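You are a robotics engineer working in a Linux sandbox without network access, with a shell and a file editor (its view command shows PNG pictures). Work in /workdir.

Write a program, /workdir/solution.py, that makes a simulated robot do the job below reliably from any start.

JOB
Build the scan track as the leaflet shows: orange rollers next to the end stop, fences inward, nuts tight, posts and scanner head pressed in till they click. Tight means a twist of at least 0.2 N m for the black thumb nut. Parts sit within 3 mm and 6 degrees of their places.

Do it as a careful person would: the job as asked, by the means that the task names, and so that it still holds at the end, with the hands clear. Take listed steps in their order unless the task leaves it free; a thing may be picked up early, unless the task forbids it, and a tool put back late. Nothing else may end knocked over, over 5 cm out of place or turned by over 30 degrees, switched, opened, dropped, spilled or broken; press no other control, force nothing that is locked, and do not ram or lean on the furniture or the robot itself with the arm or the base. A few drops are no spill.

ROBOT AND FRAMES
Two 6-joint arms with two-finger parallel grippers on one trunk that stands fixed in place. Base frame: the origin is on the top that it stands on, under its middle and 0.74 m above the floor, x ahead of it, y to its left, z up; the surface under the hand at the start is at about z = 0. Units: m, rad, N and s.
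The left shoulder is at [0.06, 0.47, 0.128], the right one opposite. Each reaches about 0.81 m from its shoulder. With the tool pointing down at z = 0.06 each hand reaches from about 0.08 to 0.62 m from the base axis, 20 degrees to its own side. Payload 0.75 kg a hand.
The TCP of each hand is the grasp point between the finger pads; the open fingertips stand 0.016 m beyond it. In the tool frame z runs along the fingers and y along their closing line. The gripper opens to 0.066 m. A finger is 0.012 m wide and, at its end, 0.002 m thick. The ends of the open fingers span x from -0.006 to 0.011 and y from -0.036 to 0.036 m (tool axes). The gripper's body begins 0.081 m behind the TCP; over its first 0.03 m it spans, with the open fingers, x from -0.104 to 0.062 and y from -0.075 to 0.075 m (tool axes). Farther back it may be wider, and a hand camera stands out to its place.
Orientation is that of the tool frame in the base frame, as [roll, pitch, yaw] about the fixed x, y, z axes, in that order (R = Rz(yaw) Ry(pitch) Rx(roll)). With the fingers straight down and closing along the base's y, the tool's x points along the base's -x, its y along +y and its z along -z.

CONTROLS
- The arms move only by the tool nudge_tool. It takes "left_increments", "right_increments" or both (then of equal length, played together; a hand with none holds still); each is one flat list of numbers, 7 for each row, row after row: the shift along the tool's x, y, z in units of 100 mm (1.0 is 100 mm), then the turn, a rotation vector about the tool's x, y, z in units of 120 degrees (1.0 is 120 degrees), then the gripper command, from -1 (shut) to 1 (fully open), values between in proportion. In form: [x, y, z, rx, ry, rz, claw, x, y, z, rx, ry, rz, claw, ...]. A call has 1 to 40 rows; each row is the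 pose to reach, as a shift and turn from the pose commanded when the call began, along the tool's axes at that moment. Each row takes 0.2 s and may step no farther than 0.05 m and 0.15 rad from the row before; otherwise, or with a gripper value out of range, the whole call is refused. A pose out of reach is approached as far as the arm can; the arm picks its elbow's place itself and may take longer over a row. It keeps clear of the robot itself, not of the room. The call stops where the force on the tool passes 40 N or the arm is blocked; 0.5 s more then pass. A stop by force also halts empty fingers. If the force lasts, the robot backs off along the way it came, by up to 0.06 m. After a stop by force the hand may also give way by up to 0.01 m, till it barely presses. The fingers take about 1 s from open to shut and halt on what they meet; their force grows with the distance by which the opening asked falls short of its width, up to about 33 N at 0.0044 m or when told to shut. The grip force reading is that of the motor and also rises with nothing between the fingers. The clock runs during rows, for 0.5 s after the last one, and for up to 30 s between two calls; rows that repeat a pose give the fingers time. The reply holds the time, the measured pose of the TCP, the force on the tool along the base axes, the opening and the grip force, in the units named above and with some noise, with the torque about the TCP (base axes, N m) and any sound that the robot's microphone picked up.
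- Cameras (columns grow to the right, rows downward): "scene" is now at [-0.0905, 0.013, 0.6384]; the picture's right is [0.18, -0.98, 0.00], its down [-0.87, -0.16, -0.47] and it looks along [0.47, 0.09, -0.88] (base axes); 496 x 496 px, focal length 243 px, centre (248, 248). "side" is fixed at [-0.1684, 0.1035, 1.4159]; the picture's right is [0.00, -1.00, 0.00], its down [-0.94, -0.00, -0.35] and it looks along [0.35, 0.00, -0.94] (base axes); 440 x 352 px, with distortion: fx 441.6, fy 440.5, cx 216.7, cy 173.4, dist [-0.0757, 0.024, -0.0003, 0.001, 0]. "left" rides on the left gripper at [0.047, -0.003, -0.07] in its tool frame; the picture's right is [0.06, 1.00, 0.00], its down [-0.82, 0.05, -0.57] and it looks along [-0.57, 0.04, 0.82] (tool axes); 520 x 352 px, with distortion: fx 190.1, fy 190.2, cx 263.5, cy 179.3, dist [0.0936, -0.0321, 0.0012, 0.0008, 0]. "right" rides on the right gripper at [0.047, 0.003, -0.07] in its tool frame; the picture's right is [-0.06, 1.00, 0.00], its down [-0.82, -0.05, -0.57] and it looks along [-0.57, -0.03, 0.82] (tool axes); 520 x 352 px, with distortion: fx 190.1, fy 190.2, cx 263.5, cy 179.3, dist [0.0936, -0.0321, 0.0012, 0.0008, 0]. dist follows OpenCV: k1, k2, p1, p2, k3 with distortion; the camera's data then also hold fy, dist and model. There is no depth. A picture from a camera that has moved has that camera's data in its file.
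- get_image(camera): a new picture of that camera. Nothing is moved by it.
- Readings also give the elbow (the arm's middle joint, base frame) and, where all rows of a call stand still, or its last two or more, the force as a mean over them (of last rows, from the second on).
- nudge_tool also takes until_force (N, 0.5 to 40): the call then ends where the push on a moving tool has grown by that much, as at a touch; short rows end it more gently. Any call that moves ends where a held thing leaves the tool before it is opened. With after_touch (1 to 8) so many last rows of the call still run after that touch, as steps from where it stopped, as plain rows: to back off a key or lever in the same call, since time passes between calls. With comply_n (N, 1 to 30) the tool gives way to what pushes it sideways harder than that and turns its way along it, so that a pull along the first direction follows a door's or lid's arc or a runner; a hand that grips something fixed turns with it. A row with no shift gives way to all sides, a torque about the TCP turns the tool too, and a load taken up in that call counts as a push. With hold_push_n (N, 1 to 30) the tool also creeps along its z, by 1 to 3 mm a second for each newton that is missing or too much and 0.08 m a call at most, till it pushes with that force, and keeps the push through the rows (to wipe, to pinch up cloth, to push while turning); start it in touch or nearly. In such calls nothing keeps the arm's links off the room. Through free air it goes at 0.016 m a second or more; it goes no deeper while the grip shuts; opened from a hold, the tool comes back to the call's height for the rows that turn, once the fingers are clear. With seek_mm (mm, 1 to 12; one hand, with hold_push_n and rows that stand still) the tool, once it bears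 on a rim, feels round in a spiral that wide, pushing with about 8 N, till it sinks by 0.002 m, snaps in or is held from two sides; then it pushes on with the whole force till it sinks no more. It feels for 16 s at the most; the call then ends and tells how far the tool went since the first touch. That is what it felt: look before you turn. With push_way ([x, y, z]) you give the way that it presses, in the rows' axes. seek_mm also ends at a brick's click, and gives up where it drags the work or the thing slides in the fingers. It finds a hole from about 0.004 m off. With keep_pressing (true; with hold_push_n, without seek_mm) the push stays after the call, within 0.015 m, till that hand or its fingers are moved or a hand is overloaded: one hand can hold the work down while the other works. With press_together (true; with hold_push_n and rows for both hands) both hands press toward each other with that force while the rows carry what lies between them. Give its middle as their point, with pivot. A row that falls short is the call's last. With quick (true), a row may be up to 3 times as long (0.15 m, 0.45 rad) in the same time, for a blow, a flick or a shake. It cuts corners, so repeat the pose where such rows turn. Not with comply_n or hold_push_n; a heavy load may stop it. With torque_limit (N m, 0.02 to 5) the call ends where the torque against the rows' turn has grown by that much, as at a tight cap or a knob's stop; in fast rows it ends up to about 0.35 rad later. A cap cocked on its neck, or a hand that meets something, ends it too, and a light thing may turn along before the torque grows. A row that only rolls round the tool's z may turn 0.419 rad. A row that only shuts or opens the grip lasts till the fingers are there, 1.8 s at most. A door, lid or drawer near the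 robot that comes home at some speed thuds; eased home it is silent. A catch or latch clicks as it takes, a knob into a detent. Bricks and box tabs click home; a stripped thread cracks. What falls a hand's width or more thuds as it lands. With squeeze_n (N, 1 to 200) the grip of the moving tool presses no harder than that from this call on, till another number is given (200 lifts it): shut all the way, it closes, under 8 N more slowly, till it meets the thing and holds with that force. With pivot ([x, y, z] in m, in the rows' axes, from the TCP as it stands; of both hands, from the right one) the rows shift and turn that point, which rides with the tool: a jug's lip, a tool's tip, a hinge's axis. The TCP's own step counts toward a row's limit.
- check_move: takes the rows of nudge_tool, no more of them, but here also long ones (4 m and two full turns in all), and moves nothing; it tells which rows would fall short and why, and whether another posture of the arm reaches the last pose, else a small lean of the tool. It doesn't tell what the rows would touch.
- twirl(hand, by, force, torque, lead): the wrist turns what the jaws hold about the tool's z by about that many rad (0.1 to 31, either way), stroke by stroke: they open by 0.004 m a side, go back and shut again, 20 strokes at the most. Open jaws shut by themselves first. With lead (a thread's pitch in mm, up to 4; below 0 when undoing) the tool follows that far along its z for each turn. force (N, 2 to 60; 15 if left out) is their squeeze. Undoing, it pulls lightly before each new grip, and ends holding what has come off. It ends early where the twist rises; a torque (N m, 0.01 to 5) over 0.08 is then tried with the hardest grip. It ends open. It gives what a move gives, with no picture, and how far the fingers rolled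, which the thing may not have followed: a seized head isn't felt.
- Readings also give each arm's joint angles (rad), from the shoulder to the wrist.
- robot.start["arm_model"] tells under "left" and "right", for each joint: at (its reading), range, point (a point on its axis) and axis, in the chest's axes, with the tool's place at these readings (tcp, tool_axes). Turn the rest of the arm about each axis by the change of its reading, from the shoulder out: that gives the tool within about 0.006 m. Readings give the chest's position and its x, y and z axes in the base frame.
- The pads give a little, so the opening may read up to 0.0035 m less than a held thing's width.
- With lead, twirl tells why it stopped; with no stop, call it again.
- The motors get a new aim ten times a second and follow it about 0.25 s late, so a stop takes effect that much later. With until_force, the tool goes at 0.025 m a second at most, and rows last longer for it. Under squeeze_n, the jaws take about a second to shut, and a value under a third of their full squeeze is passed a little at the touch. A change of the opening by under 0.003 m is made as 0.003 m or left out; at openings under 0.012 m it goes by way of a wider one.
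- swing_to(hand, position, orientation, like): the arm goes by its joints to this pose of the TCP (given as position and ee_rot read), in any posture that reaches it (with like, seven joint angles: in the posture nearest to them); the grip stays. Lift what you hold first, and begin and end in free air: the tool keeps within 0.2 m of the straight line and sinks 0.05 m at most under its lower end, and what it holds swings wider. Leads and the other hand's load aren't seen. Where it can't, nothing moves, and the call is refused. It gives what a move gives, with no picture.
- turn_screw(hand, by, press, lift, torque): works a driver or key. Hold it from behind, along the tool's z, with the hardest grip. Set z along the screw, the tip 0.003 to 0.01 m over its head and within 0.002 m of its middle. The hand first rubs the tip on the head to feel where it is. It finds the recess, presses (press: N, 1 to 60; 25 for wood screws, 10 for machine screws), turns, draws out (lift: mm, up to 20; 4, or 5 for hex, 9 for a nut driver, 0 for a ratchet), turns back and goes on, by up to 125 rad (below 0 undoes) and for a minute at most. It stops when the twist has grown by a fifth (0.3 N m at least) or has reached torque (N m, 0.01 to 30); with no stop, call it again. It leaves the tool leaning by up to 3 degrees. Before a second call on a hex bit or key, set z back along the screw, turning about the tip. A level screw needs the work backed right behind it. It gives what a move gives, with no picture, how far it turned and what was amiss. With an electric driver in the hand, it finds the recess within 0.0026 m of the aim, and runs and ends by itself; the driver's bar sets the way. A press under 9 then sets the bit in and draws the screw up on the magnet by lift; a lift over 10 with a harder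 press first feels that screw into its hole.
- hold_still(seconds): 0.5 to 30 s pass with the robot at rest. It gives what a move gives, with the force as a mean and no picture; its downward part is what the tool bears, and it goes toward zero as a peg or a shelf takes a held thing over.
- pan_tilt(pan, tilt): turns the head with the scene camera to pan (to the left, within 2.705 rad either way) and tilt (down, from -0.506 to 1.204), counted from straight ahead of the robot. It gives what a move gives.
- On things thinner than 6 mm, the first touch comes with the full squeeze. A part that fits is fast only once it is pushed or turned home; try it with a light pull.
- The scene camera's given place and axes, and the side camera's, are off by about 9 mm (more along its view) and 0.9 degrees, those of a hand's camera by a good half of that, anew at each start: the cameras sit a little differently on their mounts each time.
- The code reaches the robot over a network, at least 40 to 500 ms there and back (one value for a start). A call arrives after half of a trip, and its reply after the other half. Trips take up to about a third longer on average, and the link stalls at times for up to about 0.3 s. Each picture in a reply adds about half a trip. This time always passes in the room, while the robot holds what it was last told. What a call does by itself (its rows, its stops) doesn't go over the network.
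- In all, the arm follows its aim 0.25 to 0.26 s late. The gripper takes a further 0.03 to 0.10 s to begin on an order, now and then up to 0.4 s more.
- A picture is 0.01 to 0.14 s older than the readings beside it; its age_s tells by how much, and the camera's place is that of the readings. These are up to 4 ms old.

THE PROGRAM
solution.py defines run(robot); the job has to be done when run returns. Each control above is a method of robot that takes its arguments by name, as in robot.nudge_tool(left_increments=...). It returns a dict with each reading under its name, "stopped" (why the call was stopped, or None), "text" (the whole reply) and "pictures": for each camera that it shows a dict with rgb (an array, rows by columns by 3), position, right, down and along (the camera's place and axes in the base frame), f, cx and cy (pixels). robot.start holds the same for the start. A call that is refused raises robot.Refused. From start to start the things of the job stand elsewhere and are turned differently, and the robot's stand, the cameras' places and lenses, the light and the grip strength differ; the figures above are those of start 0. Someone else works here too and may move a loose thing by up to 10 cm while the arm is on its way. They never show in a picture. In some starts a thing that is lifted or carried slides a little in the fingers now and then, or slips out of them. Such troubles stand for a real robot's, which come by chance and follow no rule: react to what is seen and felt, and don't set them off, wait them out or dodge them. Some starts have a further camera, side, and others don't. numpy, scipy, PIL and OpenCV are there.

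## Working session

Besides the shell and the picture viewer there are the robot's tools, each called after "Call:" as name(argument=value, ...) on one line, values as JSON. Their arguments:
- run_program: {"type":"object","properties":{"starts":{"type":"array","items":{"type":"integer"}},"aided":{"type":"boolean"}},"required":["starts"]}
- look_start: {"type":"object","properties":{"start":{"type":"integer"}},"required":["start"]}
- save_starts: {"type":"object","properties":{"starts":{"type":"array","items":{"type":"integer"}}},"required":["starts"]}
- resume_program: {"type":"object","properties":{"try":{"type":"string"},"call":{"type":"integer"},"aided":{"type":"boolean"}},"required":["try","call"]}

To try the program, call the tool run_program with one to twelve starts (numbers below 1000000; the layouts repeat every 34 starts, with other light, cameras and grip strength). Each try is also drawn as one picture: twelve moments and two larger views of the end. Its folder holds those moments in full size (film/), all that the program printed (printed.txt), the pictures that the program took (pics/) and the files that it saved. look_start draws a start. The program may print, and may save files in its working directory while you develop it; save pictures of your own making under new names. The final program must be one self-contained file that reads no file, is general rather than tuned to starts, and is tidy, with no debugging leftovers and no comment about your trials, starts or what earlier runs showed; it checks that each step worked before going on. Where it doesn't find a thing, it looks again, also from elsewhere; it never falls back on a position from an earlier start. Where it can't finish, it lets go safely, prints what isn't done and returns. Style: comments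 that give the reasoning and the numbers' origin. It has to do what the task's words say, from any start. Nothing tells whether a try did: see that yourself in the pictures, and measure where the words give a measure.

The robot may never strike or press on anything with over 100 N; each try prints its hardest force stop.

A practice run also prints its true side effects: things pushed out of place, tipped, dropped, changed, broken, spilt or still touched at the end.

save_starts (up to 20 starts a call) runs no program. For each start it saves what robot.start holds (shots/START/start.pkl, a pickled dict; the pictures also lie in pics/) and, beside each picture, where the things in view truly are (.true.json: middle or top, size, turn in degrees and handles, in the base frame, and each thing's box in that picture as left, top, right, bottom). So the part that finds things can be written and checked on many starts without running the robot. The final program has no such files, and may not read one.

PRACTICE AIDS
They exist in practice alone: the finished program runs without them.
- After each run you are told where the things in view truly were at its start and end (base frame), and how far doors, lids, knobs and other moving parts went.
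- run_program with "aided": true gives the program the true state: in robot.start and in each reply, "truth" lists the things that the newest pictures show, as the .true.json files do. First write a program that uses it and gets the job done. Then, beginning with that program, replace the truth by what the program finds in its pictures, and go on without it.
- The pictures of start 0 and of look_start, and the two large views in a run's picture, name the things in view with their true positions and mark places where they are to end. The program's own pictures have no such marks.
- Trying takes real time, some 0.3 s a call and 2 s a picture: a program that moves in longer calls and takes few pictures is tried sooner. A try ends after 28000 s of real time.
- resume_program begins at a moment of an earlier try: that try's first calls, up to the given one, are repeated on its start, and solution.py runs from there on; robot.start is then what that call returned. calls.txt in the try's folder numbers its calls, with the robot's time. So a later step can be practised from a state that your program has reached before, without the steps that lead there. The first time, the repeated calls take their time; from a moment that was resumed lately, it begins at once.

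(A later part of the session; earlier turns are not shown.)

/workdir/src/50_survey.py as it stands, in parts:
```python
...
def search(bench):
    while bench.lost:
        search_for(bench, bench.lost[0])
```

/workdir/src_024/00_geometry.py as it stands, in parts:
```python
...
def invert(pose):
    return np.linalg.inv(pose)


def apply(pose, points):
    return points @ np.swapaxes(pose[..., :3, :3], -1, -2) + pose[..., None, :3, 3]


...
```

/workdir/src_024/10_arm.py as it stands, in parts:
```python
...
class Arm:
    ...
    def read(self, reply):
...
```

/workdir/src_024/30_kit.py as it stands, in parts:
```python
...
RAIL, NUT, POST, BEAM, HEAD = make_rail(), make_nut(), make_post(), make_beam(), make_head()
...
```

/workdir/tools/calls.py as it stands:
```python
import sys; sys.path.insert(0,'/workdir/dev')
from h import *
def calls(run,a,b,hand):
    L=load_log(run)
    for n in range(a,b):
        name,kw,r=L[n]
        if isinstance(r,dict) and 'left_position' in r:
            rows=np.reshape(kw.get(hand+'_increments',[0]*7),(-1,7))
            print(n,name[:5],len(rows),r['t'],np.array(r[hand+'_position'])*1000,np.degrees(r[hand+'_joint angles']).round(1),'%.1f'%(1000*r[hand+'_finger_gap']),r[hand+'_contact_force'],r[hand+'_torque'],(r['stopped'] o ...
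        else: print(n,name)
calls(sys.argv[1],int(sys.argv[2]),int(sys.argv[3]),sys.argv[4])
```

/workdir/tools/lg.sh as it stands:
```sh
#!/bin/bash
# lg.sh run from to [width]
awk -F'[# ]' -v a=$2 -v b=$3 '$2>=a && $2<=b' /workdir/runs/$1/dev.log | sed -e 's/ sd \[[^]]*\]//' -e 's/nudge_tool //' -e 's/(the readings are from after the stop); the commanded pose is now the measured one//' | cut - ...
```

View /workdir/view/a.png

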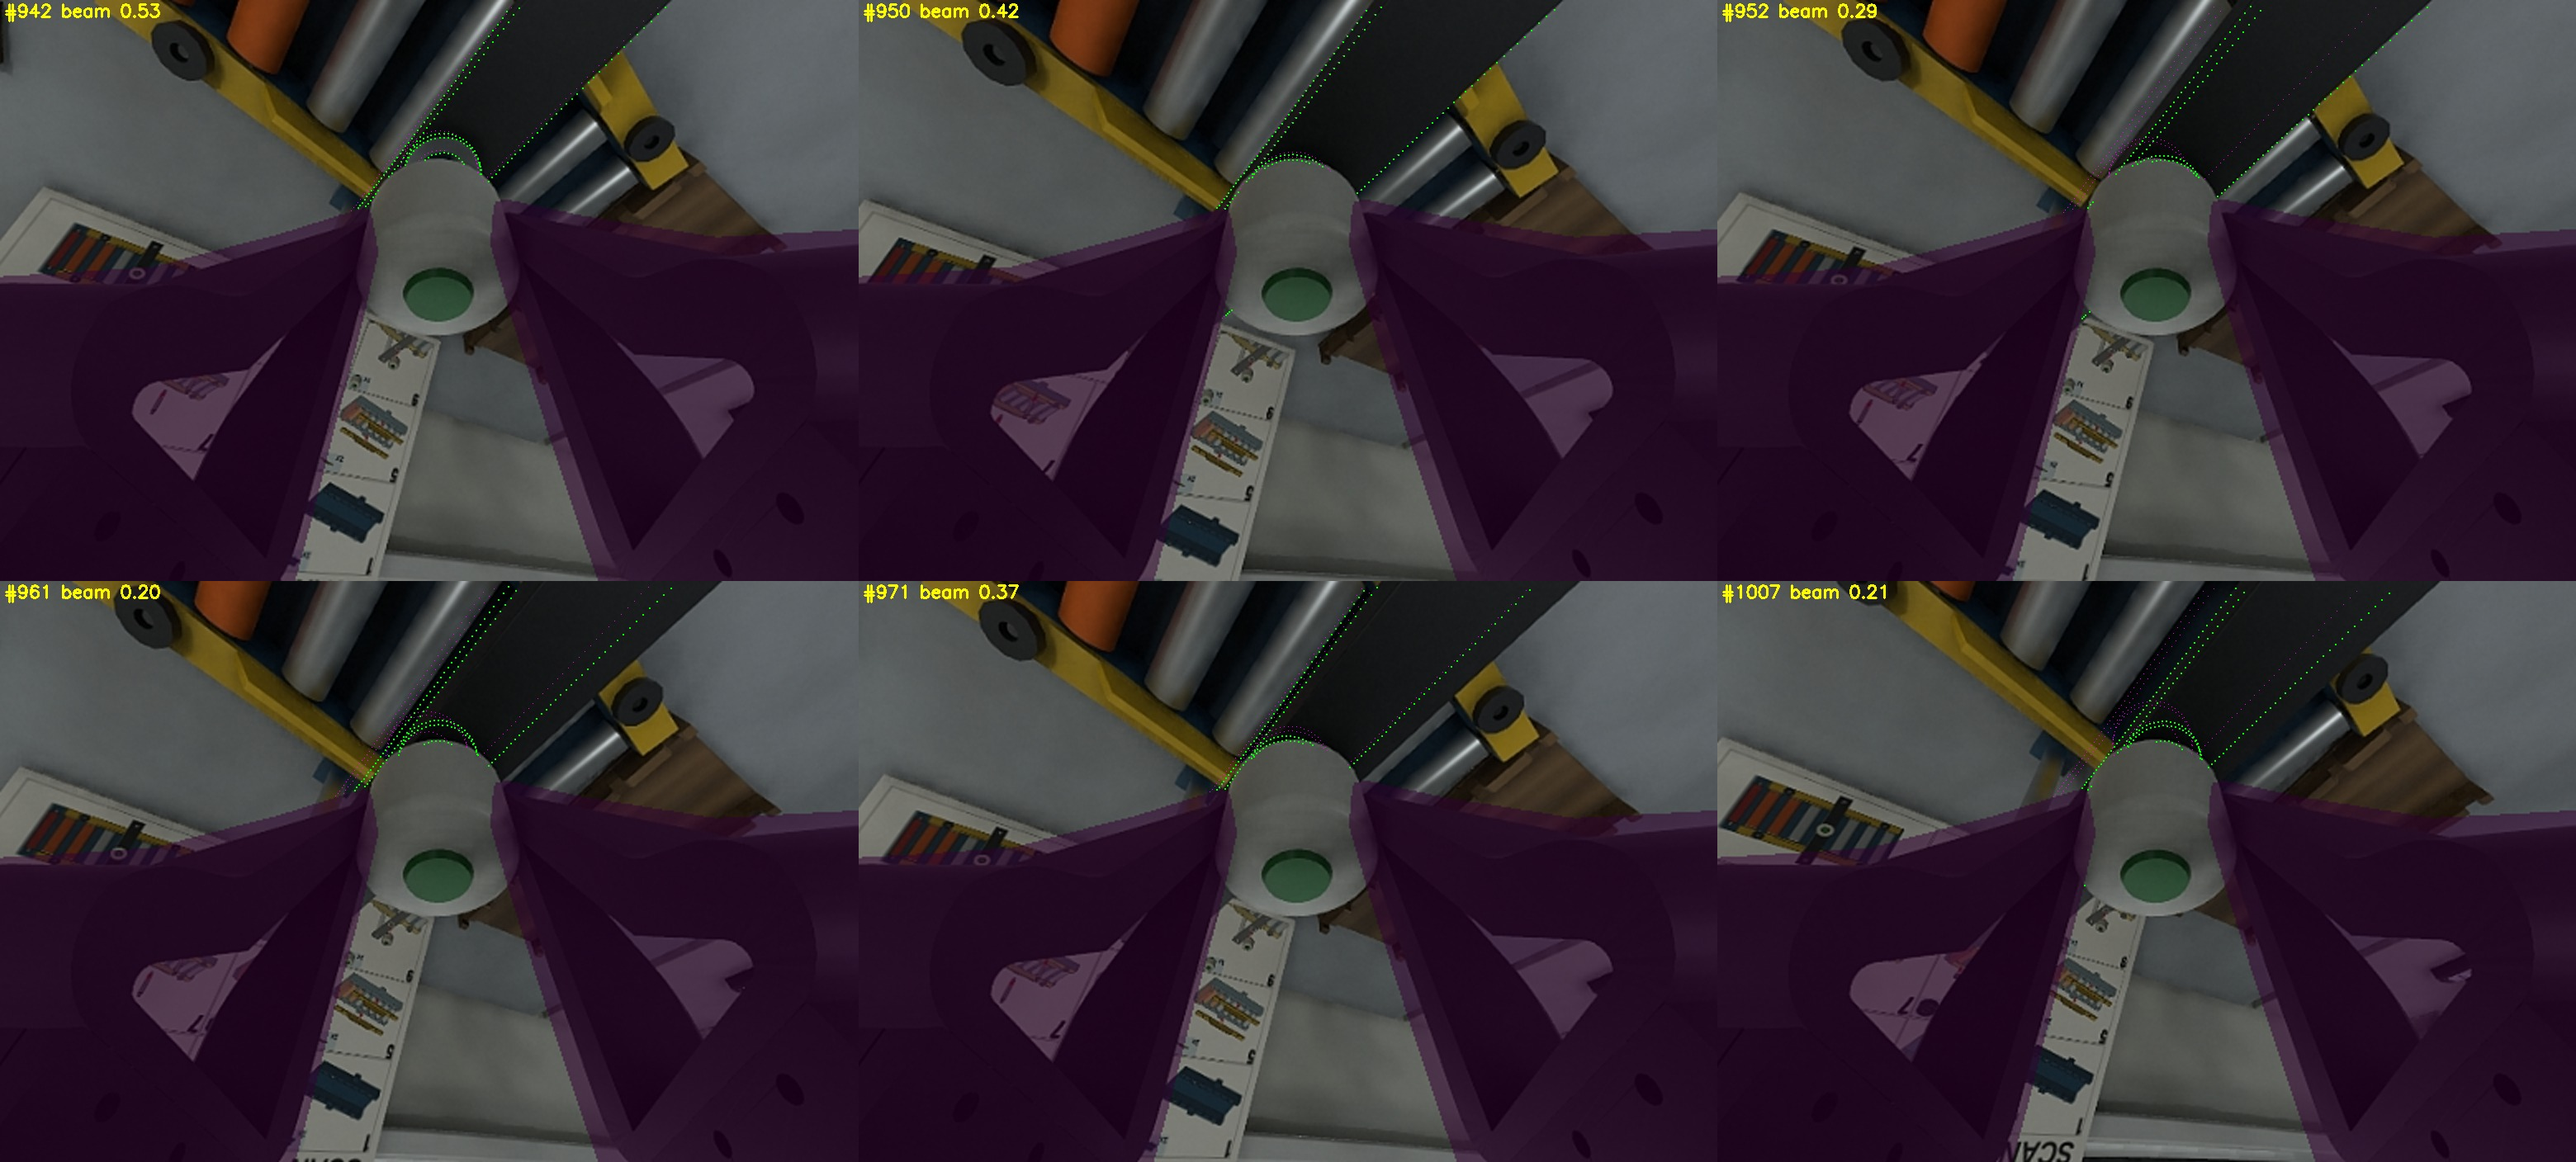

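```bash
cd /workdir
cat > dev/t_nut.py <<'E'
import re,sys,glob
for run in sorted(sum([glob.glob(f'runs/{p}*/dev.log') for p in sys.argv[1:]],[])):
    L=open(run).read().splitlines(); on=False; out=[]; last=None
    for l in L:
        if ' PLAN ' in l or 'CHECKPOINT' in l:
            on='PLAN nut' in l and 'None' not in l
            if on: out.append('\n    %s %s'%(l.split()[0],'F' if 'final True' in l else 'r')); stage=0
        if 'TROUBLE' in l and 'nut' in l: out.append('!'+l.split('TROUBLE')[1][5:28])
        if not on: continue
        m=re.search(r'closed (\S+) (\S+) \[(\S+) (\S+) (\S+)\|',l)
        if m: out.append('g%s/%.0f(%s,%s)'%(m[1],float(m[2]),m[3],m[5])); stage=1
        m=re.search(r'down (\S+) \[(.*?)\] \[(.*?)\]',l)
        if m:
            v=[float(x) for x in m[2].split()]
            if float(m[1])>17 and last: out.append(last)
            last='d(%.1f %.1f %.1f)'%tuple(v)
        m=re.search(r'first turn (\S+) \[.*\] (\S+)',l)
        if m: out.append((last or '')+' T%s'%m[1]); last=None
        if 'RESULT' in l: out.append('OK'); last=None
    txt=' '.join(out); rows=[r for r in txt.split('\n') if r.count('T')>1 or '!' in r or r.count('d(')>1]
    print(run.split('/')[1],'nuts',txt.count('OK'),*rows,sep=' ' if not rows else '\n')
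E
python3 dev/t_nut.py 021 022 024 | cut -c1-260
```

```text
021_start34
nuts
4
    #497 F g23.2/29(-0.3,-0.0) d(0.3 0.2 -1.4) d(-0.2 0.4 7.8) T4.99 OK 
    #601 F g24.1/30(1.6,-0.3) d(-0.6 0.2 -0.4) d(-0.6 -0.4 8.0) T5.01 OK
021_start36
nuts
4
    #365 F g24.8/33(-0.8,1.5) d(0.7 0.7 0.4) d(-0.2 -0.1 7.2) T4.98 OK 
    #475 F g23.1/33(-0.2,2.1) d(-0.8 0.0 0.9) d(-1.1 1.4 5.9) T4.95 OK 
021_start41
nuts
4
    #367 F g23.4/32(0.2,1.0) d(0.0 1.0 -1.6) d(0.3 0.8 8.0) T4.81 OK 
    #483 F g23.4/32(-1.2,0.8) d(0.1 0.6 -1.7) d(-0.1 0.6 6.8) T4.82 OK 
021_start46
nuts
4
    #350 F g24.8/33(-0.9,1.0) d(1.7 0.8 2.4) d(0.7 -0.1 6.9) T4.97 OK 
    #459 F g24.7/33(-0.6,1.6) d(1.1 0.7 1.9) d(0.5 -0.5 7.4) T4.80 OK 
021_start58 nuts 0
021_start6
nuts
4
    #366 F g24.4/32(-1.8,0.8) d(-1.0 0.3 -0.5) d(1.1 0.2 7.5) T5.02 OK 
    #476 F g23.0/32(-0.6,1.5) d(-0.3 0.2 -0.7) d(0.4 -0.3 8.1) T4.79 OK 
    #656 F g23.0/32(0.1,1.7) d(0.8 0.3 7.4) T4.83 d(-1.4 0.8 7.2) T4.83 OK
021_start61
nuts
4
    #379 F g24.9/33(0.4,1.6) d(-0.4 -0.3 -0.3) d(-0.3 -0.5 8.7) T4.90 OK 
    #488 F g23.1/33(0.6,0.3) d(1.7 2.4 0.3) d(-0.5 1.8 7.0) T4.90 OK 
021_start66
nuts
4
    #471 F g23.8/32(-0.4,2.4) d(0.8 -0.4 -0.4) d(0.2 0.1 7.8) T4.92 OK 
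    #580 F g24.9/33(0.9,0.0) d(0.1 0.7 -0.1) d(-0.8 0.1 8.5) T4.90 OK 
    #665 F g23.8/33(1.4,-0.5) d(0.1 0.3 8.8) T5.00 d(-0.0 0.3 7.8) T4.97 OK 
021_start67
nuts
4
    #418 F g24.8/31(-0.0,0.8) d(-0.6 0.8 -0.4) d(0.8 0.3 7.8) T5.03 OK 
    #531 F g23.0/31(0.0,-0.3) d(-0.1 1.7 -0.4) d(-0.1 -0.1 8.5) T4.88 OK 
    #613 F g23.2/31(1.4,0.3) d(1.2 2.9 8.2) d(0.8 1.9 8.0) d(0.6 -0.2 8.0) T5.54 OK 
    #719 F g23.8/31(2.2,0.1) d(1.5 -0.2 7.1) T4.81 d(-0.6 2.4 7.4) d(2.0 1.6 6.9) d(2.5 0.4 6.4) d(1.0 1.1 6.6) T4.66 d(1.0 1.0 7.2) T4.64 OK
021_start69
nuts
4
    #346 F g23.4/33(0.2,1.6) d(1.0 -1.1 8.0) T1.20 d(0.0 0.2 7.9) T1.12 OK 
021_start84
nuts
4
    #522 F g23.1/32(0.3,1.1) d(-0.5 -0.8 -0.4) d(0.9 -0.2 5.7) T4.92 OK 
021_start99
nuts
4
    #435 F !t is not where it was 
    #445 F g24.6/33(0.1,0.5) d(-0.6 -1.1 0.1) d(0.2 0.6 7.1) T5.02 OK 
    #654 F g23.8/33(1.4,1.3) d(0.8 1.1 -0.9) d(-0.3 0.0 7.9) T4.89 d(-0.6 0.2 8.1) T4.86 OK
022_start100
nuts
4
    #423 F g24.8/32(-0.2,0.4) d(-0.1 0.7 -0.0) d(-0.3 0.5 6.7) T4.93 OK 
    #532 F g24.8/32(0.1,1.3) d(1.3 1.1 -0.2) d(0.6 -0.1 7.6) T4.91 OK 
022_start11
nuts
4
    #352 F g24.1/33(-0.8,0.8) d(-1.2 1.6 0.6) d(0.2 0.7 7.3) T4.97 OK 
    #460 F g24.5/33(0.0,0.1) d(1.7 0.8 0.8) d(-0.5 0.4 7.4) T4.77 OK 
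    #635 F !nut is not where it was 
022_start13
nuts
4
    #366 F g23.2/33(1.5,2.1) d(-0.1 0.4 0.3) d(-0.3 0.8 6.9) T4.94 OK 
    #468 F g24.3/33(0.1,0.4) d(0.5 0.1 0.1) d(0.5 0.7 7.1) T4.87 OK 
    #551 F g23.0/33(0.4,1.3) d(1.7 -0.1 10.8) T4.88 d(-1.4 -0.2 10.5) T5.00 OK 
022_start15
nuts
4
    #343 F g24.6/33(-0.1,2.1) d(-0.5 0.6 -0.8) d(-0.3 0.4 8.1) T4.94 OK 
    #462 F g23.8/33(-0.9,2.2) d(-0.5 -1.6 -0.7) d(0.8 -0.5 8.4) T4.76 d(1.1 0.2 8.6) T4.77 d(-0.1 -0.1 8.5) T4.80 OK 
022_start17
nuts
4
    #370 F g23.0/30(-0.5,1.4) d(0.0 0.4 -0.5) d(0.0 -0.1 6.7) T5.01 OK 
    #481 F g24.5/30(1.3,1.4) d(1.2 1.8 -0.3) d(0.4 0.7 7.1) T4.91 OK 
    #566 F g23.2/30(0.5,1.0) d(-1.9 1.1 9.2) d(-0.1 -0.2 8.8) T4.88 OK 
022_start18
nuts
4
    #365 F g24.6/33(-0.2,2.1) d(-0.5 1.3 0.5) d(0.9 0.7 7.5) T4.99 OK 
    #491 F !nut is not where it was 
    #501 F g24.6/33(-0.5,0.0) d(-0.3 1.3 1.3) d(-0.2 0.1 6.5) T5.01 OK 
022_start20
nuts
4
    #363 F g24.7/32(-0.0,0.2) d(0.2 -1.0 -0.0) d(0.1 0.2 7.0) T4.86 OK 
    #471 F g23.0/32(-0.3,1.7) d(1.6 -0.3 0.4) d(-0.0 0.1 7.3) T4.85 OK 
022_start21
nuts
4
    #352 F g24.6/25(-1.1,-0.2) d(1.6 -0.2 0.1) d(1.1 -0.8 9.5) T4.97 OK 
    #471 F g23.2/25(-0.6,2.6) d(0.7 2.0 -0.3) d(-1.0 -0.1 8.3) T4.75 OK 
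    #562 F g25.1/25(2.3,1.1) d(3.2 2.4 7.6) d(1.2 0.1 6.8) T4.87 OK 
022_start22
nuts
4
    #422 F g24.6/27(1.4,-2.2) d(0.8 0.6 -0.2) d(1.0 -0.0 7.7) T4.89 OK 
    #533 F g24.9/27(0.1,1.2) d(-0.0 -0.3 -0.0) d(-0.1 0.1 7.6) T4.89 OK 
    #704 F g24.4/27(0.6,-0.5) d(-0.8 0.0 7.4) T4.85 d(-0.8 1.0 7.6) T4.87 OK
022_start25
nuts
4
    #330 F g23.2/33(0.6,0.8) d(1.5 -1.0 8.3) T4.88 d(-0.5 0.6 7.7) T4.89 OK 
    #454 F g24.8/32(0.1,0.4) d(0.0 0.2 0.6) d(-1.2 1.6 8.5) T4.94 OK 
    #560 F !nut is not where it was 
    #569 F g23.9/34(-1.0,0.4) d(1.0 1.2 0.5) d(-0.1 -0.7 8.2) T4.76 OK 
022_start28
nuts
4
    #354 F g24.2/33(0.3,1.9) d(0.3 1.4 1.3) d(0.4 0.8 7.3) T4.89 OK 
    #439 F g24.5/33(-0.5,1.1) d(-0.7 0.7 5.5) T5.00 d(0.0 1.1 7.1) T5.03 OK 
    #667 F g23.2/33(1.0,-1.1) d(-0.8 0.0 0.1) d(0.6 1.1 8.2) T5.01 OK
022_start29
nuts
4
    #370 F g24.8/27(-0.5,1.1) d(0.7 0.9 -0.3) d(-0.1 0.6 6.6) T4.81 OK 
    #469 F g23.1/27(-0.4,1.6) d(-2.9 -0.8 -0.5) d(0.9 0.8 7.5) T5.01 OK 
024_start109
nuts
4
    #412 F g23.8/25(0.1,-0.2) d(-0.0 1.2 -0.0) d(0.2 1.2 7.8) T4.81 OK 
    #521 F g24.8/26(-0.2,1.1) d(-0.1 0.1 0.1) d(-0.7 0.4 7.8) T4.81 OK 
024_start110
nuts
3
    #363 F g23.7/27(1.2,-0.2) d(2.3 3.2 0.7) d(0.1 -0.4 9.2) T4.97 d(0.3 0.1 9.1) T4.97 OK 
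    #484 F g24.0/26(1.1,1.5) d(1.9 -0.1 0.2) !nut has left the finger 
    #549 F g24.9/27(-0.2,0.0) d(1.1 4.0 0.5) d(-0.3 0.3 7.6) T4.76 OK 
    #631 F g24.6/27(-0.5,-0.2) d(0.0 -0.3 7.6) T4.89 OK !and can reach the nut a !and can reach the nut a !and can reach the nut a !nut was not found !and can reach the nut a !nut was not found !and can reach the nut a
024_start126
nuts
4
    #439 F g24.8/34(1.3,0.1) d(0.7 0.7 -0.2) d(0.4 -0.6 8.1) T5.04 !nut has left the finger 
    #475 F g24.5/33(0.2,0.6) d(0.9 0.2 12.7) d(0.0 0.3 8.3) T4.54 OK 
    #580 F g24.5/33(-0.2,0.3) d(0.7 1.2 0.1) d(-0.5 0.5 7.8) T4.95 OK 
024_start128
nuts
4
    #367 F g23.0/33(0.8,1.7) d(0.9 1.1 -0.3) d(-1.4 1.5 7.3) d(0.3 0.5 8.0) T4.80 d(1.8 -1.7 8.0) d(1.7 -0.5 8.1) T4.80 d(-1.9 0.6 7.7) T4.79 OK 
    #519 F g23.0/33(-0.1,0.2) d(0.3 0.2 -0.3) d(-0.8 0.8 7.7) T4.86 OK 
024_start132
nuts
4
    #353 F g24.5/33(0.9,1.1) d(0.1 0.5 -0.4) d(1.1 0.1 6.7) T4.94 !nut has left the finger 
    #391 F g24.5/33(1.0,1.3) d(0.2 -0.2 13.3) d(0.4 -0.4 7.4) T4.42 OK 
    #478 r !nut is not where it was 
    #510 F g24.5/32(-1.2,1.1) d(0.9 0.5 -0.3) d(0.1 0.1 7.7) T4.99 OK 
    #594 F g24.2/33(1.1,0.5) d(2.0 0.6 7.2) d(0.0 0.5 7.6) T4.80 OK 
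024_start134
nuts
4
    #390 F g24.7/29(-0.4,1.3) d(0.1 -0.9 -0.4) d(-0.2 -0.7 9.3) T4.91 OK 
    #501 F g23.2/29(-0.1,0.9) d(-0.6 -0.0 0.1) d(-0.4 0.7 7.7) T4.94 OK 
024_start135
nuts
4
    #358 F g23.9/24(0.6,1.5) d(-0.5 -0.6 0.2) d(0.2 -1.1 7.6) T5.01 OK 
    #468 F g24.8/24(-0.5,2.3) d(0.5 0.6 0.0) d(-0.5 0.9 7.1) T4.82 OK 
    #673 F !nut is not where it was 
024_start136
nuts
4
    #525 F g24.5/33(0.7,1.4) d(1.1 1.5 1.4) d(0.1 -0.1 7.6) T4.98 OK 
    #629 F g24.3/33(-0.6,0.4) d(-0.2 -1.0 0.4) d(0.5 0.8 6.3) T4.98 OK
024_start137
nuts
4
    #332 F g23.1/33(-0.2,1.3) d(0.3 -0.5 8.3) T1.20 d(0.7 0.3 9.1) T1.20 OK 
024_start138
nuts
4
    #423 F g24.8/33(0.1,0.7) d(0.8 1.1 0.1) d(0.8 -2.1 7.8) d(-0.3 0.3 6.9) T5.00 OK 
    #541 F g24.5/32(0.8,0.5) d(-0.4 0.1 0.7) d(-1.2 -0.1 6.8) T4.95 OK 
024_start152
nuts
4
    #505 F g23.2/24(-0.4,0.8) d(-0.5 1.2 -0.6) d(-1.1 -1.3 8.4) T4.90 OK 
    #590 F g24.3/24(0.2,0.8) d(0.4 1.8 8.1) T4.83 d(0.1 -0.4 7.6) T4.83 OK
024_start155
nuts
4
    #610 r g24.4/33(-0.0,-0.9) !nut could not be lifted 
    #655 F g24.8/33(-0.4,-0.2) d(0.3 1.5 -0.3) d(0.5 0.4 7.0) T4.84 OK
```

```bash
cd /workdir && tools/lg.sh 024_start110 484 506 150 | grep -v "fit frame" | awk '!seen[$1 $2 $3]++'; python3 tools/calls.py 024_start110 492 505 left | cut -c1-140; tools/lg.sh 024_start126 439 476 150 | grep -v "fit frame" | awk '!seen[$1 $2 $3]++'
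```

```text
#484   fit nut (401.3 25.9 -1.0|yaw 180.0 tilt 0.0) moved [-1.3 -0.9 -1.0|0.0 0.0 -0.0] score 0.56 [0.58 0.56 0.56] col 0.99
#484 PLAN nut left cost 4.5 final True (401.3 25.9 19.0|yaw 30.0 tilt 180.0) (168.9 95.1 70.5|yaw -139.2 tilt 179.9)
#487   fit nut (400.0 24.3 -1.1|yaw -180.0 tilt 0.1) moved [1.3 1.6 -0.0|-0.0 0.1 0.0] score 0.49 [0.51 0.49 0.51] col 0.05
#489   fit nut (399.9 24.3 -1.1|yaw -180.0 tilt 0.1) moved [0.1 0.1 -0.0|-0.0 0.1 0.0] score 0.48 [0.52 0.48 0.55] col 0.48
#492   pick 24 [ 0.5  -0.14 -3.68] [-0.2 -0.6 -2.1]
#493   pick 10 [ 0.97 -0.    1.64] [-0.4 -0.2  0.9]
#494   pick 0 [0.95 0.94 1.65] [ 0.1 -0.2  2.1]
#495   closed 24.0 26.4 [1.1 -0.9 1.5|-0.0 -0.0 -0.0] [ 1.91 -2.    3.82]
#496   lifted 24.0 [ 0.5  1.2 -2.1]
#499   fit nut (171.6 97.2 87.4|yaw 41.0 tilt 1.1) moved [2.3 0.6 2.5|0.3 0.2 -0.0] score 0.43 [0.43 0.54 0.46] col 0.83
#500   down 17.5 [-0.87  3.5  17.65] [ 0.6  0.3 -0.2]
#502   down 12.5 [-0.02 -0.1  12.46] [-1.1  2.6  0.2]
#503 STOPPED stopped in row 2 (left hand): the held thing left the tool; the commanded pose is now the measured one
#503 TROUBLE the nut has left the fingers
492 nudge 2 1083.9 [398.4  23.3  38.4] [ 53.5  49.4   0.   48.3  -1.9  83.3 -99.9] 36.9 [-0.2, -0.6, -2.1] [0.03, 0.04, 0.03]  last [  2.16 
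493 nudge 2 1085.3 [398.9  23.4  29.7] [  53.4   49.7    0.    49.4   -1.8   81.8 -100. ] 36.9 [-0.4, -0.2, 0.9] [0.03, 0.0, 0.06]  last [-2
494 nudge 2 1086.7 [398.9  24.3  19.7] [  53.4   50.1    0.    50.6   -1.9   80.3 -100. ] 36.9 [0.1, -0.2, 2.1] [0.02, 0.06, 0.03]  last [-4
495 nudge 2 1088.3 [398.5  24.7  16.6] [  53.4   50.1    0.    51.1   -1.9   79.7 -100. ] 24.0 [2.0, -2.3, 4.5] [0.09, 0.04, 0.0]  last [0. 
496 nudge 3 1089.9 [398.9  24.7  38.9] [  53.4   49.4    0.    48.2   -1.9   83.7 -100.1] 24.0 [0.5, 1.2, -2.1] [-0.05, -0.01, 0.04]  last [
497 nudge 40 1099.0 [188.   80.6 136.9] [72.5 12.2  0.  91.7 -1.5 76.9 95.2] 24.0 [2.5, -3.8, 1.3] [0.03, 0.02, -0.04]  last [-162.1  -146.8
498 nudge 7 1101.4 [171.1  95.  105.1] [ 74.3   9.9   0.  101.2  -1.7  68.5 111.8] 24.0 [-0.4, 1.1, 2.0] [0.04, 0.03, -0.04]  last [10.84 18
499 get_image
500 nudge 3 1104.3 [167.3  96.2  85.5] [ 74.8  11.5   0.  103.2  -1.7  65.9 112.4] 24.0 [0.6, 0.3, -0.2] [-0.03, -0.01, -0.02]  last [ 3.12 
501 nudge 2 1105.7 [167.1  93.6  80.5] [ 75.   12.5   0.  102.8  -2.   65.6 112.4] 24.0 [-1.2, 3.3, 0.9] [0.01, 0.04, 0.04]  last [ 3.05 -7.
502 nudge 2 1107.1 [168.   92.5  80.3] [ 75.   12.6   0.  102.6  -2.1  65.5 112.2] 24.0 [-1.1, 2.6, 0.2] [0.03, 0.02, -0.01]  last [-3.9  -1
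503 nudge 2 1109.1 [168.3  93.4  75.5] [ 74.9  13.2   0.  102.8  -2.   65.3 112.6] 0.0 [0.1, 0.7, -0.5] [-0.03, -0.07, 0.01] nd): the held t
504 nudge 2 1110.5 [168.2  93.5  78.8] [ 74.9  12.7   0.  102.8  -2.   65.4 112.6] 0.0 [0.6, 0.4, -1.3] [0.02, 0.02, -0.01]  last [  0.64  -
#439   fit nut (174.3 25.5 -0.8|yaw 150.0 tilt 0.0) moved [0.8 -0.1 -0.8|-0.0 -0.0 -0.0] score 0.57 [0.57 0.62 0.6 ] col 1.00
#439 PLAN nut left cost 4.2 final True (174.3 25.5 19.2|yaw -0.0 tilt 180.0) (278.6 288.3 71.3|yaw -92.8 tilt 180.0)
#442   fit nut (174.0 25.1 -1.3|yaw 150.0 tilt 0.0) moved [0.1 0.5 -0.5|0.0 -0.0 0.0] score 0.58 [0.58 0.61 0.55] col 0.97
#444   fit nut (174.1 25.4 -0.9|yaw 150.0 tilt 0.1) moved [0.1 -0.3 0.3|-0.0 -0.0 -0.0] score 0.59 [0.59 0.63 0.62] col 0.93
#445   pick 24 [ 0.04 -0.27  0.38] [-1.  -1.6  0.1]
#446   pick 10 [ 0.15 -0.11  0.59] [ 0.2 -0.8  1.5]
#447   pick 0 [ 1.3  -0.39  0.03] [-0.1 -1.   1.2]
#448   closed 24.8 33.9 [1.3 0.3 0.1|-0.2 -0.1 -0.1] [-0.14 -1.07  3.84]
#449   lifted 24.8 [-0.2  0.1 -2.3]
#452   fit nut (280.4 286.5 86.4|yaw 86.8 tilt 2.0) moved [0.3 -0.2 1.0|-0.2 1.1 0.0] score 0.52 [0.52 0.52 0.51] col 0.86
#453   down 17.5 [-0.18  0.75 18.95] [0.5 0.1 2. ]
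#454   down 12.5 [-0.2   0.02 12.64] [1.1 0.3 1.7]
#455   down 8.5 [ 0.37 -0.59  8.63] [ 0.3 -0.7  0.8]
#456   down 4.5 [ 0.44 -0.62  8.1 ] [-1.9  2.7 12.4]
#458   first turn 5.04 [ 0.7 -0.4  3.3] 0.04
#459   pull 3 7.8 [ 1.8 -1.2 -1.3]
#463   fit nut (280.7 289.4 87.6|yaw 86.8 tilt 1.8) moved [4.2 0.4 0.5|-0.0 0.8 0.0] score 0.54 [0.54 0.59 0.54] col 0.78
#464   down 17.5 [-0.93 -0.17 16.75] [ 0.1 -0.1  0.9]
#466   down 12.5 [ 0.94  0.16 12.67] [ 0.  -0.2  0.5]
#467 TROUBLE the nut has left the fingers
#473   fit nut (174.1 25.4 -0.9|yaw 150.0 tilt 0.1) moved [0.0 0.0 0.0|0.0 0.0 0.0] score 0.00 [0. 0. 0.] col 0.00
#473   detect nut 2
#475   fit nut (276.7 289.4 55.5|yaw 138.9 tilt 2.4) moved [1.4 -1.1 -0.5|-0.9 -0.3 -0.0] score 0.65 [0.65 0.66 0.57] col 1.00
#475 PLAN nut left cost 4.4 final True (276.7 290.3 75.5|yaw 33.8 tilt 177.6) (277.5 288.6 71.3|yaw -122.7 tilt 180.0)
```

```bash
cd /workdir && cat > dev/t_nut2.py <<'E'
import re,sys,glob,numpy as np
R=[]
for run in sorted(sum([glob.glob(f'runs/{p}*/dev.log') for p in sys.argv[1:]],[])):
    L=open(run).read().splitlines(); on=False; cur=None
    for l in L:
        if ' PLAN ' in l or 'CHECKPOINT' in l or 'TROUBLE' in l or 'RESULT' in l:
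            if cur: cur['res']='OK' if 'RESULT' in l or ('PLAN' in l) else 'lost'; R.append(cur); cur=None
            on='PLAN nut' in l and 'final True' in l; held=False; off=np.zeros(6); seen=set(); k=0
        if not on: continue
        if 'lifted' in l: held=True
        m=re.search(r'closed (\S+)',l)
        if m: gap=float(m[1])
        m=re.search(r'(#\d+)   fit nut .*tilt (\S+)\) moved \[(.*?)\]',l)
        if m and held and m[1] not in seen:
            if cur: cur['res']='no'; R.append(cur); cur=None
            seen.add(m[1]); step=np.array([float(x) for x in m[3].replace('|',' ').split()]); off=off+step; tilt=float(m[2])
        m=re.search(r'down (\S+) \[(.*?)\] \[(.*?)\]',l)
        if m: miss=[float(x) for x in m[2].split()]; f=[float(x) for x in m[3].split()]
        m=re.search(r'(#\d+)   first turn (\S+) \[(.*)\] (\S+)',l)
        if m: cur=dict(run=run.split('/')[1],n=m[1],off=off.copy(),miss=miss,f=f,f2=[float(x) for x in m[3].split()],turn=float(m[2]),gap=gap,k=k,tilt=tilt); k+=1
np.set_printoptions(suppress=True,precision=1,linewidth=200)
for r in R:
    if r['res']!='OK' or r['k']: print(r['run'],r['n'],r['res'],r['k'],'gap',r['gap'],'off',r['off'][:5],'miss',r['miss'],'Fz',r['f'][2],r['f2'][2],'turn',r['turn'])
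ok=[r for r in R if r['res']=='OK']; no=[r for r in R if r['res']!='OK']
for name,S in (('ok',ok),('no',no)):
    A=np.array([np.r_[r['off'][:5],np.hypot(*r['miss'][:2]),r['miss'][2],r['f'][2],r['f2'][2],r['gap']] for r in S]); print(name,len(S),'\n',A.mean(0),'\n',A.std(0))
x=np.array([r['off'][0] for r in R]); good=np.array([r['res']=='OK' for r in R])
for a,b in ((-9,-1.5),(-1.5,-.75),(-.75,0),(0,.75),(.75,1.5),(1.5,9)): s=(x>=a)&(x<b); print(a,b,s.sum(),good[s].mean() if s.any() else '')
x=np.array([r['f2'][2] for r in R])
for a,b in ((-9,1),(1,2),(2,3),(3,4),(4,6),(6,30)): s=(x>=a)&(x<b); print('F',a,b,s.sum(),good[s].mean() if s.any() else '')
E
python3 dev/t_nut2.py 017 018 021 022 024 | cut -c1-200
```

```text
017_start31 #635 no 0 gap 24.8 off [ 1.7  0.6  2.2  0.1 -0.8] miss [0.88, 0.31, 9.12] Fz 11.2 1.7 turn 4.89
017_start31 #648 OK 1 gap 24.8 off [ 1.5  0.6  2.4  0.1 -0.6] miss [-1.1, -1.18, 8.88] Fz 12.7 6.3 turn 4.9
018_start35 #366 no 0 gap 24.8 off [0.1 1.3 1.1 0.5 0.8] miss [0.05, -0.52, 6.38] Fz 10.1 8.7 turn 0.18
018_start35 #378 OK 1 gap 24.8 off [-0.1  1.4  1.4  0.4  0.9] miss [1.01, 1.09, 6.42] Fz 15.5 10.2 turn 0.18
021_start6 #677 no 0 gap 23.0 off [ 1.  -0.3  2.  -0.2  0. ] miss [0.83, 0.31, 7.43] Fz 12.1 3.8 turn 4.83
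021_start6 #688 OK 1 gap 23.0 off [ 0.9 -0.4  2.1 -0.1  0. ] miss [-1.43, 0.76, 7.25] Fz 10.4 2.5 turn 4.83
021_start66 #686 no 0 gap 23.8 off [ 1.7 -0.4  1.1  0.   1.2] miss [0.13, 0.34, 8.79] Fz 9.6 6.9 turn 5.0
021_start66 #698 OK 1 gap 23.8 off [ 4.5 -0.1  1.2  0.2 -1.5] miss [-0.02, 0.3, 7.84] Fz 13.8 -0.9 turn 4.97
021_start67 #739 no 0 gap 23.8 off [ 4.3 -0.3  1.4 -0.1  0.5] miss [1.5, -0.24, 7.11] Fz 9.5 4.6 turn 4.81
021_start67 #776 no 1 gap 23.8 off [  6.7  -0.3   2.8  -0.1 -11.4] miss [1.0, 1.07, 6.58] Fz 11.2 -0.5 turn 4.66
021_start67 #790 OK 2 gap 23.8 off [  6.5  -0.2   3.8   0.1 -12.4] miss [0.96, 1.0, 7.17] Fz 12.9 -2.5 turn 4.64
021_start69 #363 no 0 gap 23.4 off [-0.7  0.3  2.7  0.1  0.7] miss [1.0, -1.07, 7.96] Fz 17.5 2.0 turn 1.2
021_start69 #374 OK 1 gap 23.4 off [-1.2  0.2  3.2  0.1  2.8] miss [0.02, 0.22, 7.88] Fz 21.9 4.7 turn 1.12
021_start99 #673 no 0 gap 23.8 off [ 1.2 -0.2  2.5  0.   0.5] miss [-0.31, 0.02, 7.88] Fz 10.3 -1.2 turn 4.89
021_start99 #683 OK 1 gap 23.8 off [ 3.2 -0.2  2.7 -0.1 -2.5] miss [-0.63, 0.25, 8.1] Fz 0.0 -0.9 turn 4.86
022_start13 #572 no 0 gap 23.0 off [-0.1  0.1  2.6  0.1  1.2] miss [1.67, -0.13, 10.75] Fz 12.4 -0.2 turn 4.88
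022_start13 #584 OK 1 gap 23.0 off [-2.9  0.1  3.   0.4 14.4] miss [-1.43, -0.19, 10.49] Fz 9.9 3.2 turn 5.0
022_start15 #482 no 0 gap 23.8 off [-0.9  0.4  3.6  0.1  0.6] miss [0.8, -0.51, 8.37] Fz 12.8 3.0 turn 4.76
022_start15 #493 no 1 gap 23.8 off [-1.2  0.4  4.   0.2  1.3] miss [1.07, 0.2, 8.57] Fz 12.9 1.6 turn 4.77
022_start15 #504 OK 2 gap 23.8 off [-1.5  0.4  4.2  0.2  2.5] miss [-0.14, -0.12, 8.49] Fz 10.5 6.4 turn 4.8
022_start22 #723 no 0 gap 24.4 off [ 0.3 -0.2  0.3  0.   0.7] miss [-0.77, 0.0, 7.42] Fz 10.8 0.3 turn 4.85
022_start22 #734 OK 1 gap 24.4 off [ 4.8 -0.5  0.8 -0.1  1.5] miss [-0.78, 1.01, 7.64] Fz 11.3 -4.7 turn 4.87
022_start25 #350 no 0 gap 23.2 off [1.  0.5 2.5 0.1 0.3] miss [1.53, -1.02, 8.28] Fz 11.1 2.6 turn 4.88
022_start25 #361 OK 1 gap 23.2 off [1.1 0.5 2.4 0.  0.6] miss [-0.52, 0.57, 7.71] Fz 12.5 0.5 turn 4.89
022_start28 #464 no 0 gap 24.5 off [-1.7  0.1  2.   0.   0.8] miss [-0.74, 0.66, 5.47] Fz 12.5 2.5 turn 5.0
022_start28 #479 OK 1 gap 24.5 off [ 1.6 -0.1  4.3  0.3  9.8] miss [0.03, 1.14, 7.14] Fz 13.5 -4.3 turn 5.03
024_start110 #381 no 0 gap 23.7 off [1.4 0.5 1.4 0.2 0.4] miss [0.07, -0.36, 9.15] Fz 10.2 1.5 turn 4.97
024_start110 #392 OK 1 gap 23.7 off [ 5.  -0.1  2.   0.  -0.4] miss [0.31, 0.05, 9.09] Fz 9.7 -2.1 turn 4.97
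024_start126 #458 no 0 gap 24.8 off [ 0.3 -0.2  1.  -0.2  1.1] miss [0.44, -0.62, 8.1] Fz 12.4 3.3 turn 5.04
024_start128 #397 no 0 gap 23.0 off [0.5 0.9 2.8 0.1 2. ] miss [0.26, 0.53, 8.02] Fz 10.2 1.1 turn 4.8
024_start128 #419 no 1 gap 23.0 off [ 0.4  1.   2.9 -0.1  2.3] miss [1.73, -0.46, 8.1] Fz 9.4 5.3 turn 4.8
024_start128 #430 OK 2 gap 23.0 off [ 0.3  1.   3.1 -0.   2.2] miss [-1.87, 0.57, 7.72] Fz 11.7 0.1 turn 4.79
024_start132 #373 no 0 gap 24.5 off [0.7 0.3 1.6 0.  0.9] miss [1.12, 0.06, 6.73] Fz 13.6 2.8 turn 4.94
024_start137 #351 no 0 gap 23.1 off [ 0.2  0.5  2.3 -0.1  0.4] miss [0.35, -0.47, 8.28] Fz 15.0 4.1 turn 1.2
024_start137 #361 OK 1 gap 23.1 off [-0.3  0.4  3.  -0.1  0.7] miss [0.65, 0.34, 9.05] Fz -0.3 -2.9 turn 1.2
024_start152 #613 no 0 gap 24.3 off [0.2 0.8 1.8 0.1 1.2] miss [0.36, 1.75, 8.09] Fz 11.4 6.4 turn 4.83
024_start152 #626 OK 1 gap 24.3 off [ 1.7  0.6  2.1 -0.1  1.7] miss [0.13, -0.36, 7.63] Fz 10.2 1.0 turn 4.83
ok 214 
 [ 0.2  0.2  1.7  0.1  0.6  0.9  7.7 11.8  1.5 24.1] 
 [1.3 0.4 1.1 0.1 1.6 0.4 0.8 3.1 2.6 0.7]
no 21 
 [ 0.8  0.3  2.1  0.   0.2  1.   7.9 11.7  2.9 23.8] 
 [1.8 0.5 0.9 0.2 2.7 0.5 1.1 1.9 2.5 0.6]
-9 -1.5 5 0.8
-1.5 -0.75 38 0.9473684210526315
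-0.75 0 62 0.967741935483871
0 0.75 64 0.875
0.75 1.5 38 0.8947368421052632
1.5 9 28 0.8571428571428571
F -9 1 92 0.9565217391304348
F 1 2 40 0.9
F 2 3 28 0.8571428571428571
F 3 4 32 0.90625
F 4 6 29 0.896551724137931
F 6 30 14 0.7857142857142857
```

```bash
cd /workdir && grep -h "PLAN nut" runs/02[124]*/dev.log | grep -v None | sed -E 's/.*final (True|False) \([^)]*tilt ([0-9.]+)\) \([^)]*tilt ([0-9.]+)\).*/\1 \2/' | awk '{printf "%s %d\n",$1,180-$2+0.5}' | sort | uniq -c; cat > dev/t_nut3.py <<'E'
from h import *
import re
# where tilted nut grasps put the nut's middle in the tool's frame
for g,t in zip(NUT.grasps,(-30,-20,-10,-4,0,4,10,20,30)): print(t,apply(invert(g),np.array([[0,0,7.25],[0,0,12]])).round(1).tolist())
for run in sorted(glob.glob('runs/02[124]*/dev.log')):
    for l in open(run):
        m=re.search(r'PLAN nut (\w+) .*final \w+ \((\S+) (\S+) (\S+)\|yaw (\S+) tilt (\S+)\) \(',l)
        if m and float(m[6])<173: print(run.split('/')[1],l.strip()[:120])
E
PYTHONPATH=dev:$PYTHONPATH python3 dev/t_nut3.py | head -40
```

```text
     43 False 0
     12 False 10
      1 False 2
      4 False 20
      6 False 4
    143 True 0
      2 True 2
      2 True 4
-30 [[6.4, 0.0, 11.0], [4.0, 0.0, 6.9]]
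-20 [[4.4, 0.0, 12.0], [2.7, 0.0, 7.5]]
-10 [[2.2, 0.0, 12.6], [1.4, 0.0, 7.9]]
-4 [[0.9, 0.0, 12.7], [0.6, 0.0, 8.0]]
0 [[0.0, 0.0, 12.8], [0.0, 0.0, 8.0]]
4 [[-0.9, 0.0, 12.7], [-0.6, 0.0, 8.0]]
10 [[-2.2, 0.0, 12.6], [-1.4, 0.0, 7.9]]
20 [[-4.4, 0.0, 12.0], [-2.7, 0.0, 7.5]]
30 [[-6.4, 0.0, 11.0], [-4.0, 0.0, 6.9]]
021_start34 #577 PLAN nut right cost 14.8 final False (201.1 -135.9 20.0|yaw -31.8 tilt 170.0) (300.0 25.0 20.0|yaw -120.0 tilt 170.
021_start36 #452 PLAN nut right cost 14.8 final False (227.5 -304.7 20.0|yaw -154.5 tilt 170.0) (200.0 75.0 20.0|yaw -180.0 tilt 170
021_start46 #327 PLAN nut right cost 17.2 final False (199.7 -290.8 20.4|yaw 161.9 tilt 160.0) (400.0 50.0 20.0|yaw -150.0 tilt 160.
021_start46 #435 PLAN nut right cost 16.7 final False (26.1 -203.7 20.2|yaw -160.1 tilt 160.0) (400.0 50.0 20.0|yaw -150.0 tilt 160.
021_start61 #464 PLAN nut right cost 14.8 final False (338.7 -375.5 20.6|yaw 122.6 tilt 170.0) (150.0 100.0 20.0|yaw -60.0 tilt 170.
021_start99 #630 PLAN nut right cost 16.6 final False (422.4 -190.6 20.0|yaw -67.3 tilt 170.0) (275.0 -275.0 20.0|yaw -120.0 tilt 17
022_start17 #346 PLAN nut right cost 15.0 final False (330.7 -253.0 19.8|yaw -42.4 tilt 170.0) (400.0 25.0 20.0|yaw -120.0 tilt 170.
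022_start17 #455 PLAN nut right cost 15.0 final False (231.5 -221.8 20.0|yaw -73.2 tilt 170.0) (400.0 25.0 20.0|yaw -120.0 tilt 170.
022_start28 #332 PLAN nut right cost 18.4 final False (243.8 -356.3 20.1|yaw 153.7 tilt 160.0) (425.0 50.0 20.0|yaw -120.0 tilt 160.
022_start29 #347 PLAN nut right cost 16.0 final False (141.9 -172.0 19.9|yaw -53.7 tilt 170.0) (400.0 25.0 20.0|yaw -120.0 tilt 170.
022_start29 #450 PLAN nut right cost 17.0 final False (114.2 -257.9 19.7|yaw -18.7 tilt 170.0) (400.0 25.0 20.0|yaw -120.0 tilt 170.
024_start110 #339 PLAN nut right cost 16.5 final False (307.6 -348.0 20.2|yaw 142.4 tilt 160.0) (400.0 50.0 20.0|yaw -135.0 tilt 160.
024_start110 #458 PLAN nut right cost 15.2 final False (138.0 -291.9 19.9|yaw -33.0 tilt 170.0) (400.0 25.0 20.0|yaw -120.0 tilt 170.
024_start110 #525 PLAN nut right cost 15.2 final False (216.6 -299.1 19.9|yaw -82.3 tilt 170.0) (400.0 25.0 20.0|yaw -120.0 tilt 170.
024_start136 #499 PLAN nut right cost 14.8 final False (202.1 -134.2 19.8|yaw -17.3 tilt 170.0) (325.0 25.0 20.0|yaw 165.0 tilt 170.0
024_start138 #518 PLAN nut right cost 14.8 final False (322.6 -308.6 19.9|yaw 156.0 tilt 170.0) (150.0 50.0 20.0|yaw -0.0 tilt 170.0)
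```

```bash
cd /workdir && tools/lg.sh 024_start155 610 625 150 | grep -v "fit frame" | awk '!seen[$1 $2 $3]++'; for r in 137 128 132; do grep -n "STOPPED.*limit\|TROUBLE" runs/024_start$r/dev.log | cut -c1-150; done; cat dev/t_plan.py | head -40
```

```text
#610 CHECKPOINT nut real 1427 s
#610 PLAN nut right cost 14.3 final False (291.5 -173.6 20.2|yaw -173.3 tilt 180.0) (300.0 0.0 20.0|yaw 135.0 tilt 180.0)
#614   fit nut (291.6 -173.6 -0.2|yaw 6.7 tilt 0.0) moved [0.1 -0.0 -0.5|-0.0 -0.0 -0.0] score 0.51 [0.51 0.65 0.52] col 0.93
#616   fit nut (291.6 -173.9 -0.6|yaw 6.7 tilt 0.1) moved [0.0 -0.3 -0.3|0.0 -0.0 0.0] score 0.53 [0.53 0.64 0.56] col 1.00
#618   pick 24 [ 0.26 -1.1  -0.31] [-2.  -2.   0.3]
#620   pick 10 [0.41 0.49 0.32] [0.  0.3 1.5]
#621   pick 0 [ 0.41 -0.2   1.63] [-0.6  0.3  1.2]
#622   closed 24.4 33.4 [-0.0 -0.9 -0.9|-0.2 0.3 0.2] [0.02 0.76 4.28]
#623 STOPPED stopped in row 3 (right hand): the held thing left the tool; the commanded pose is now the measured one
#623 TROUBLE the nut could not be lifted: stopped in row 3 (right hand): the held thing left the tool; the commanded pose is now the measured one
382:#359 STOPPED nudge_tool stopped in row 2 (left hand): the force on the tool passed its limit at 40 N (the readings are from after the stop); the c
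501:#620 STOPPED nudge_tool stopped in row 2 (right hand): the force on the tool passed its limit at 40 N (the readings are from after the stop); the 
224:#233 TROUBLE the end stop is not where it was
363:#381 TROUBLE the nut has left the fingers
420:#484 TROUBLE the nut is not where it was
778:#965 TROUBLE the scanner head did not click
from h import *
def tilt(T): return np.degrees(np.arccos(-T[2,2]))
for s in map(int,sys.argv[1:]):
    b=true_bench(s); out=[]; t0=time.time()
    for kind,base,poses in STEPS:
        F=b.of_kind(base)[0]; seats=[Part(kind,F.pose@p,F) for p in poses]
        if kind.name[:3] not in os.environ.get('K',kind.name):
            for p,S in zip(b.of_kind(kind),seats): p.put(S.pose,F)
            continue
        loose=[p for p in b.of_kind(kind)]; o=[]
        for seat in sorted(seats,key=lambda S:-apart(S.pose,loose[0].pose)):
            ms=[(plan(b,p,seat),p) for p in loose]; ms=[m for m in ms if m[0]]
            if not ms: o.append('FAIL'); loose.pop().put(seat.pose,F); continue
            m,p=min(ms,key=lambda m:m[0].cost); txt=''
            for _ in range(4):
                a=m.arm; txt+='%s%.0f'%(a.hand[0].upper(),m.cost)+('(%.0f,%.0f)'%(tilt(p.pose@m.pick),tilt(m.goal.pose@m.drop)) if m.cost>8 else '')+('~' if m.opening>kind.width+kind.spare or kind is RAIL and abs(m.pick[2,1])>.05 else '')
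                try:
                    st='a'; a.joints=a.parking.copy(); a.gap=a.opening=66; j=a.solve(p.pose@m.pick@shift(z=-STAND_OFF))[0]; b.route(a,j)
                    st='b'; a.joints=a.solve(raised(p.pose@m.pick,lift_from(kind,p.carrier)))[0]; a.gap=a.opening=kind.width; p.origin=Part(kind,p.pose,p.carrier); p.carrier=a; p.local=invert(m.grasp)
                    j=a.solve(raised(m.goal.pose@m.drop,lift_from(kind,m.goal.carrier)))[0]; b.route(a,j); a.joints=j
                    if os.environ.get('D') and not plan_set_down(b,p,a,[]): txt+='NODOWN'
                except Trouble: txt+='NOWAY'+st
                p.put(m.goal.pose,m.goal.carrier)
                if m.goal is seat:
                    if kind is NUT or kind.pressed:
                        f=plan_fastening(b,p); txt+='!%s%.0f/%.0f'%(f.arm.hand[0].upper(),f.cost,tilt(p.pose@f.pick)) if f else '!FAIL'
                    break
                txt+='>' if m.goal.carrier else '>t>'; m=plan(b,p,seat)
                if not m: txt+='FAIL'; break
            o.append(txt); loose.remove(p)
        out.append(kind.name[:3]+' '+' '.join(o))
    print(s,' | '.join(out),'%.0fs'%(time.time()-t0),flush=True)
```

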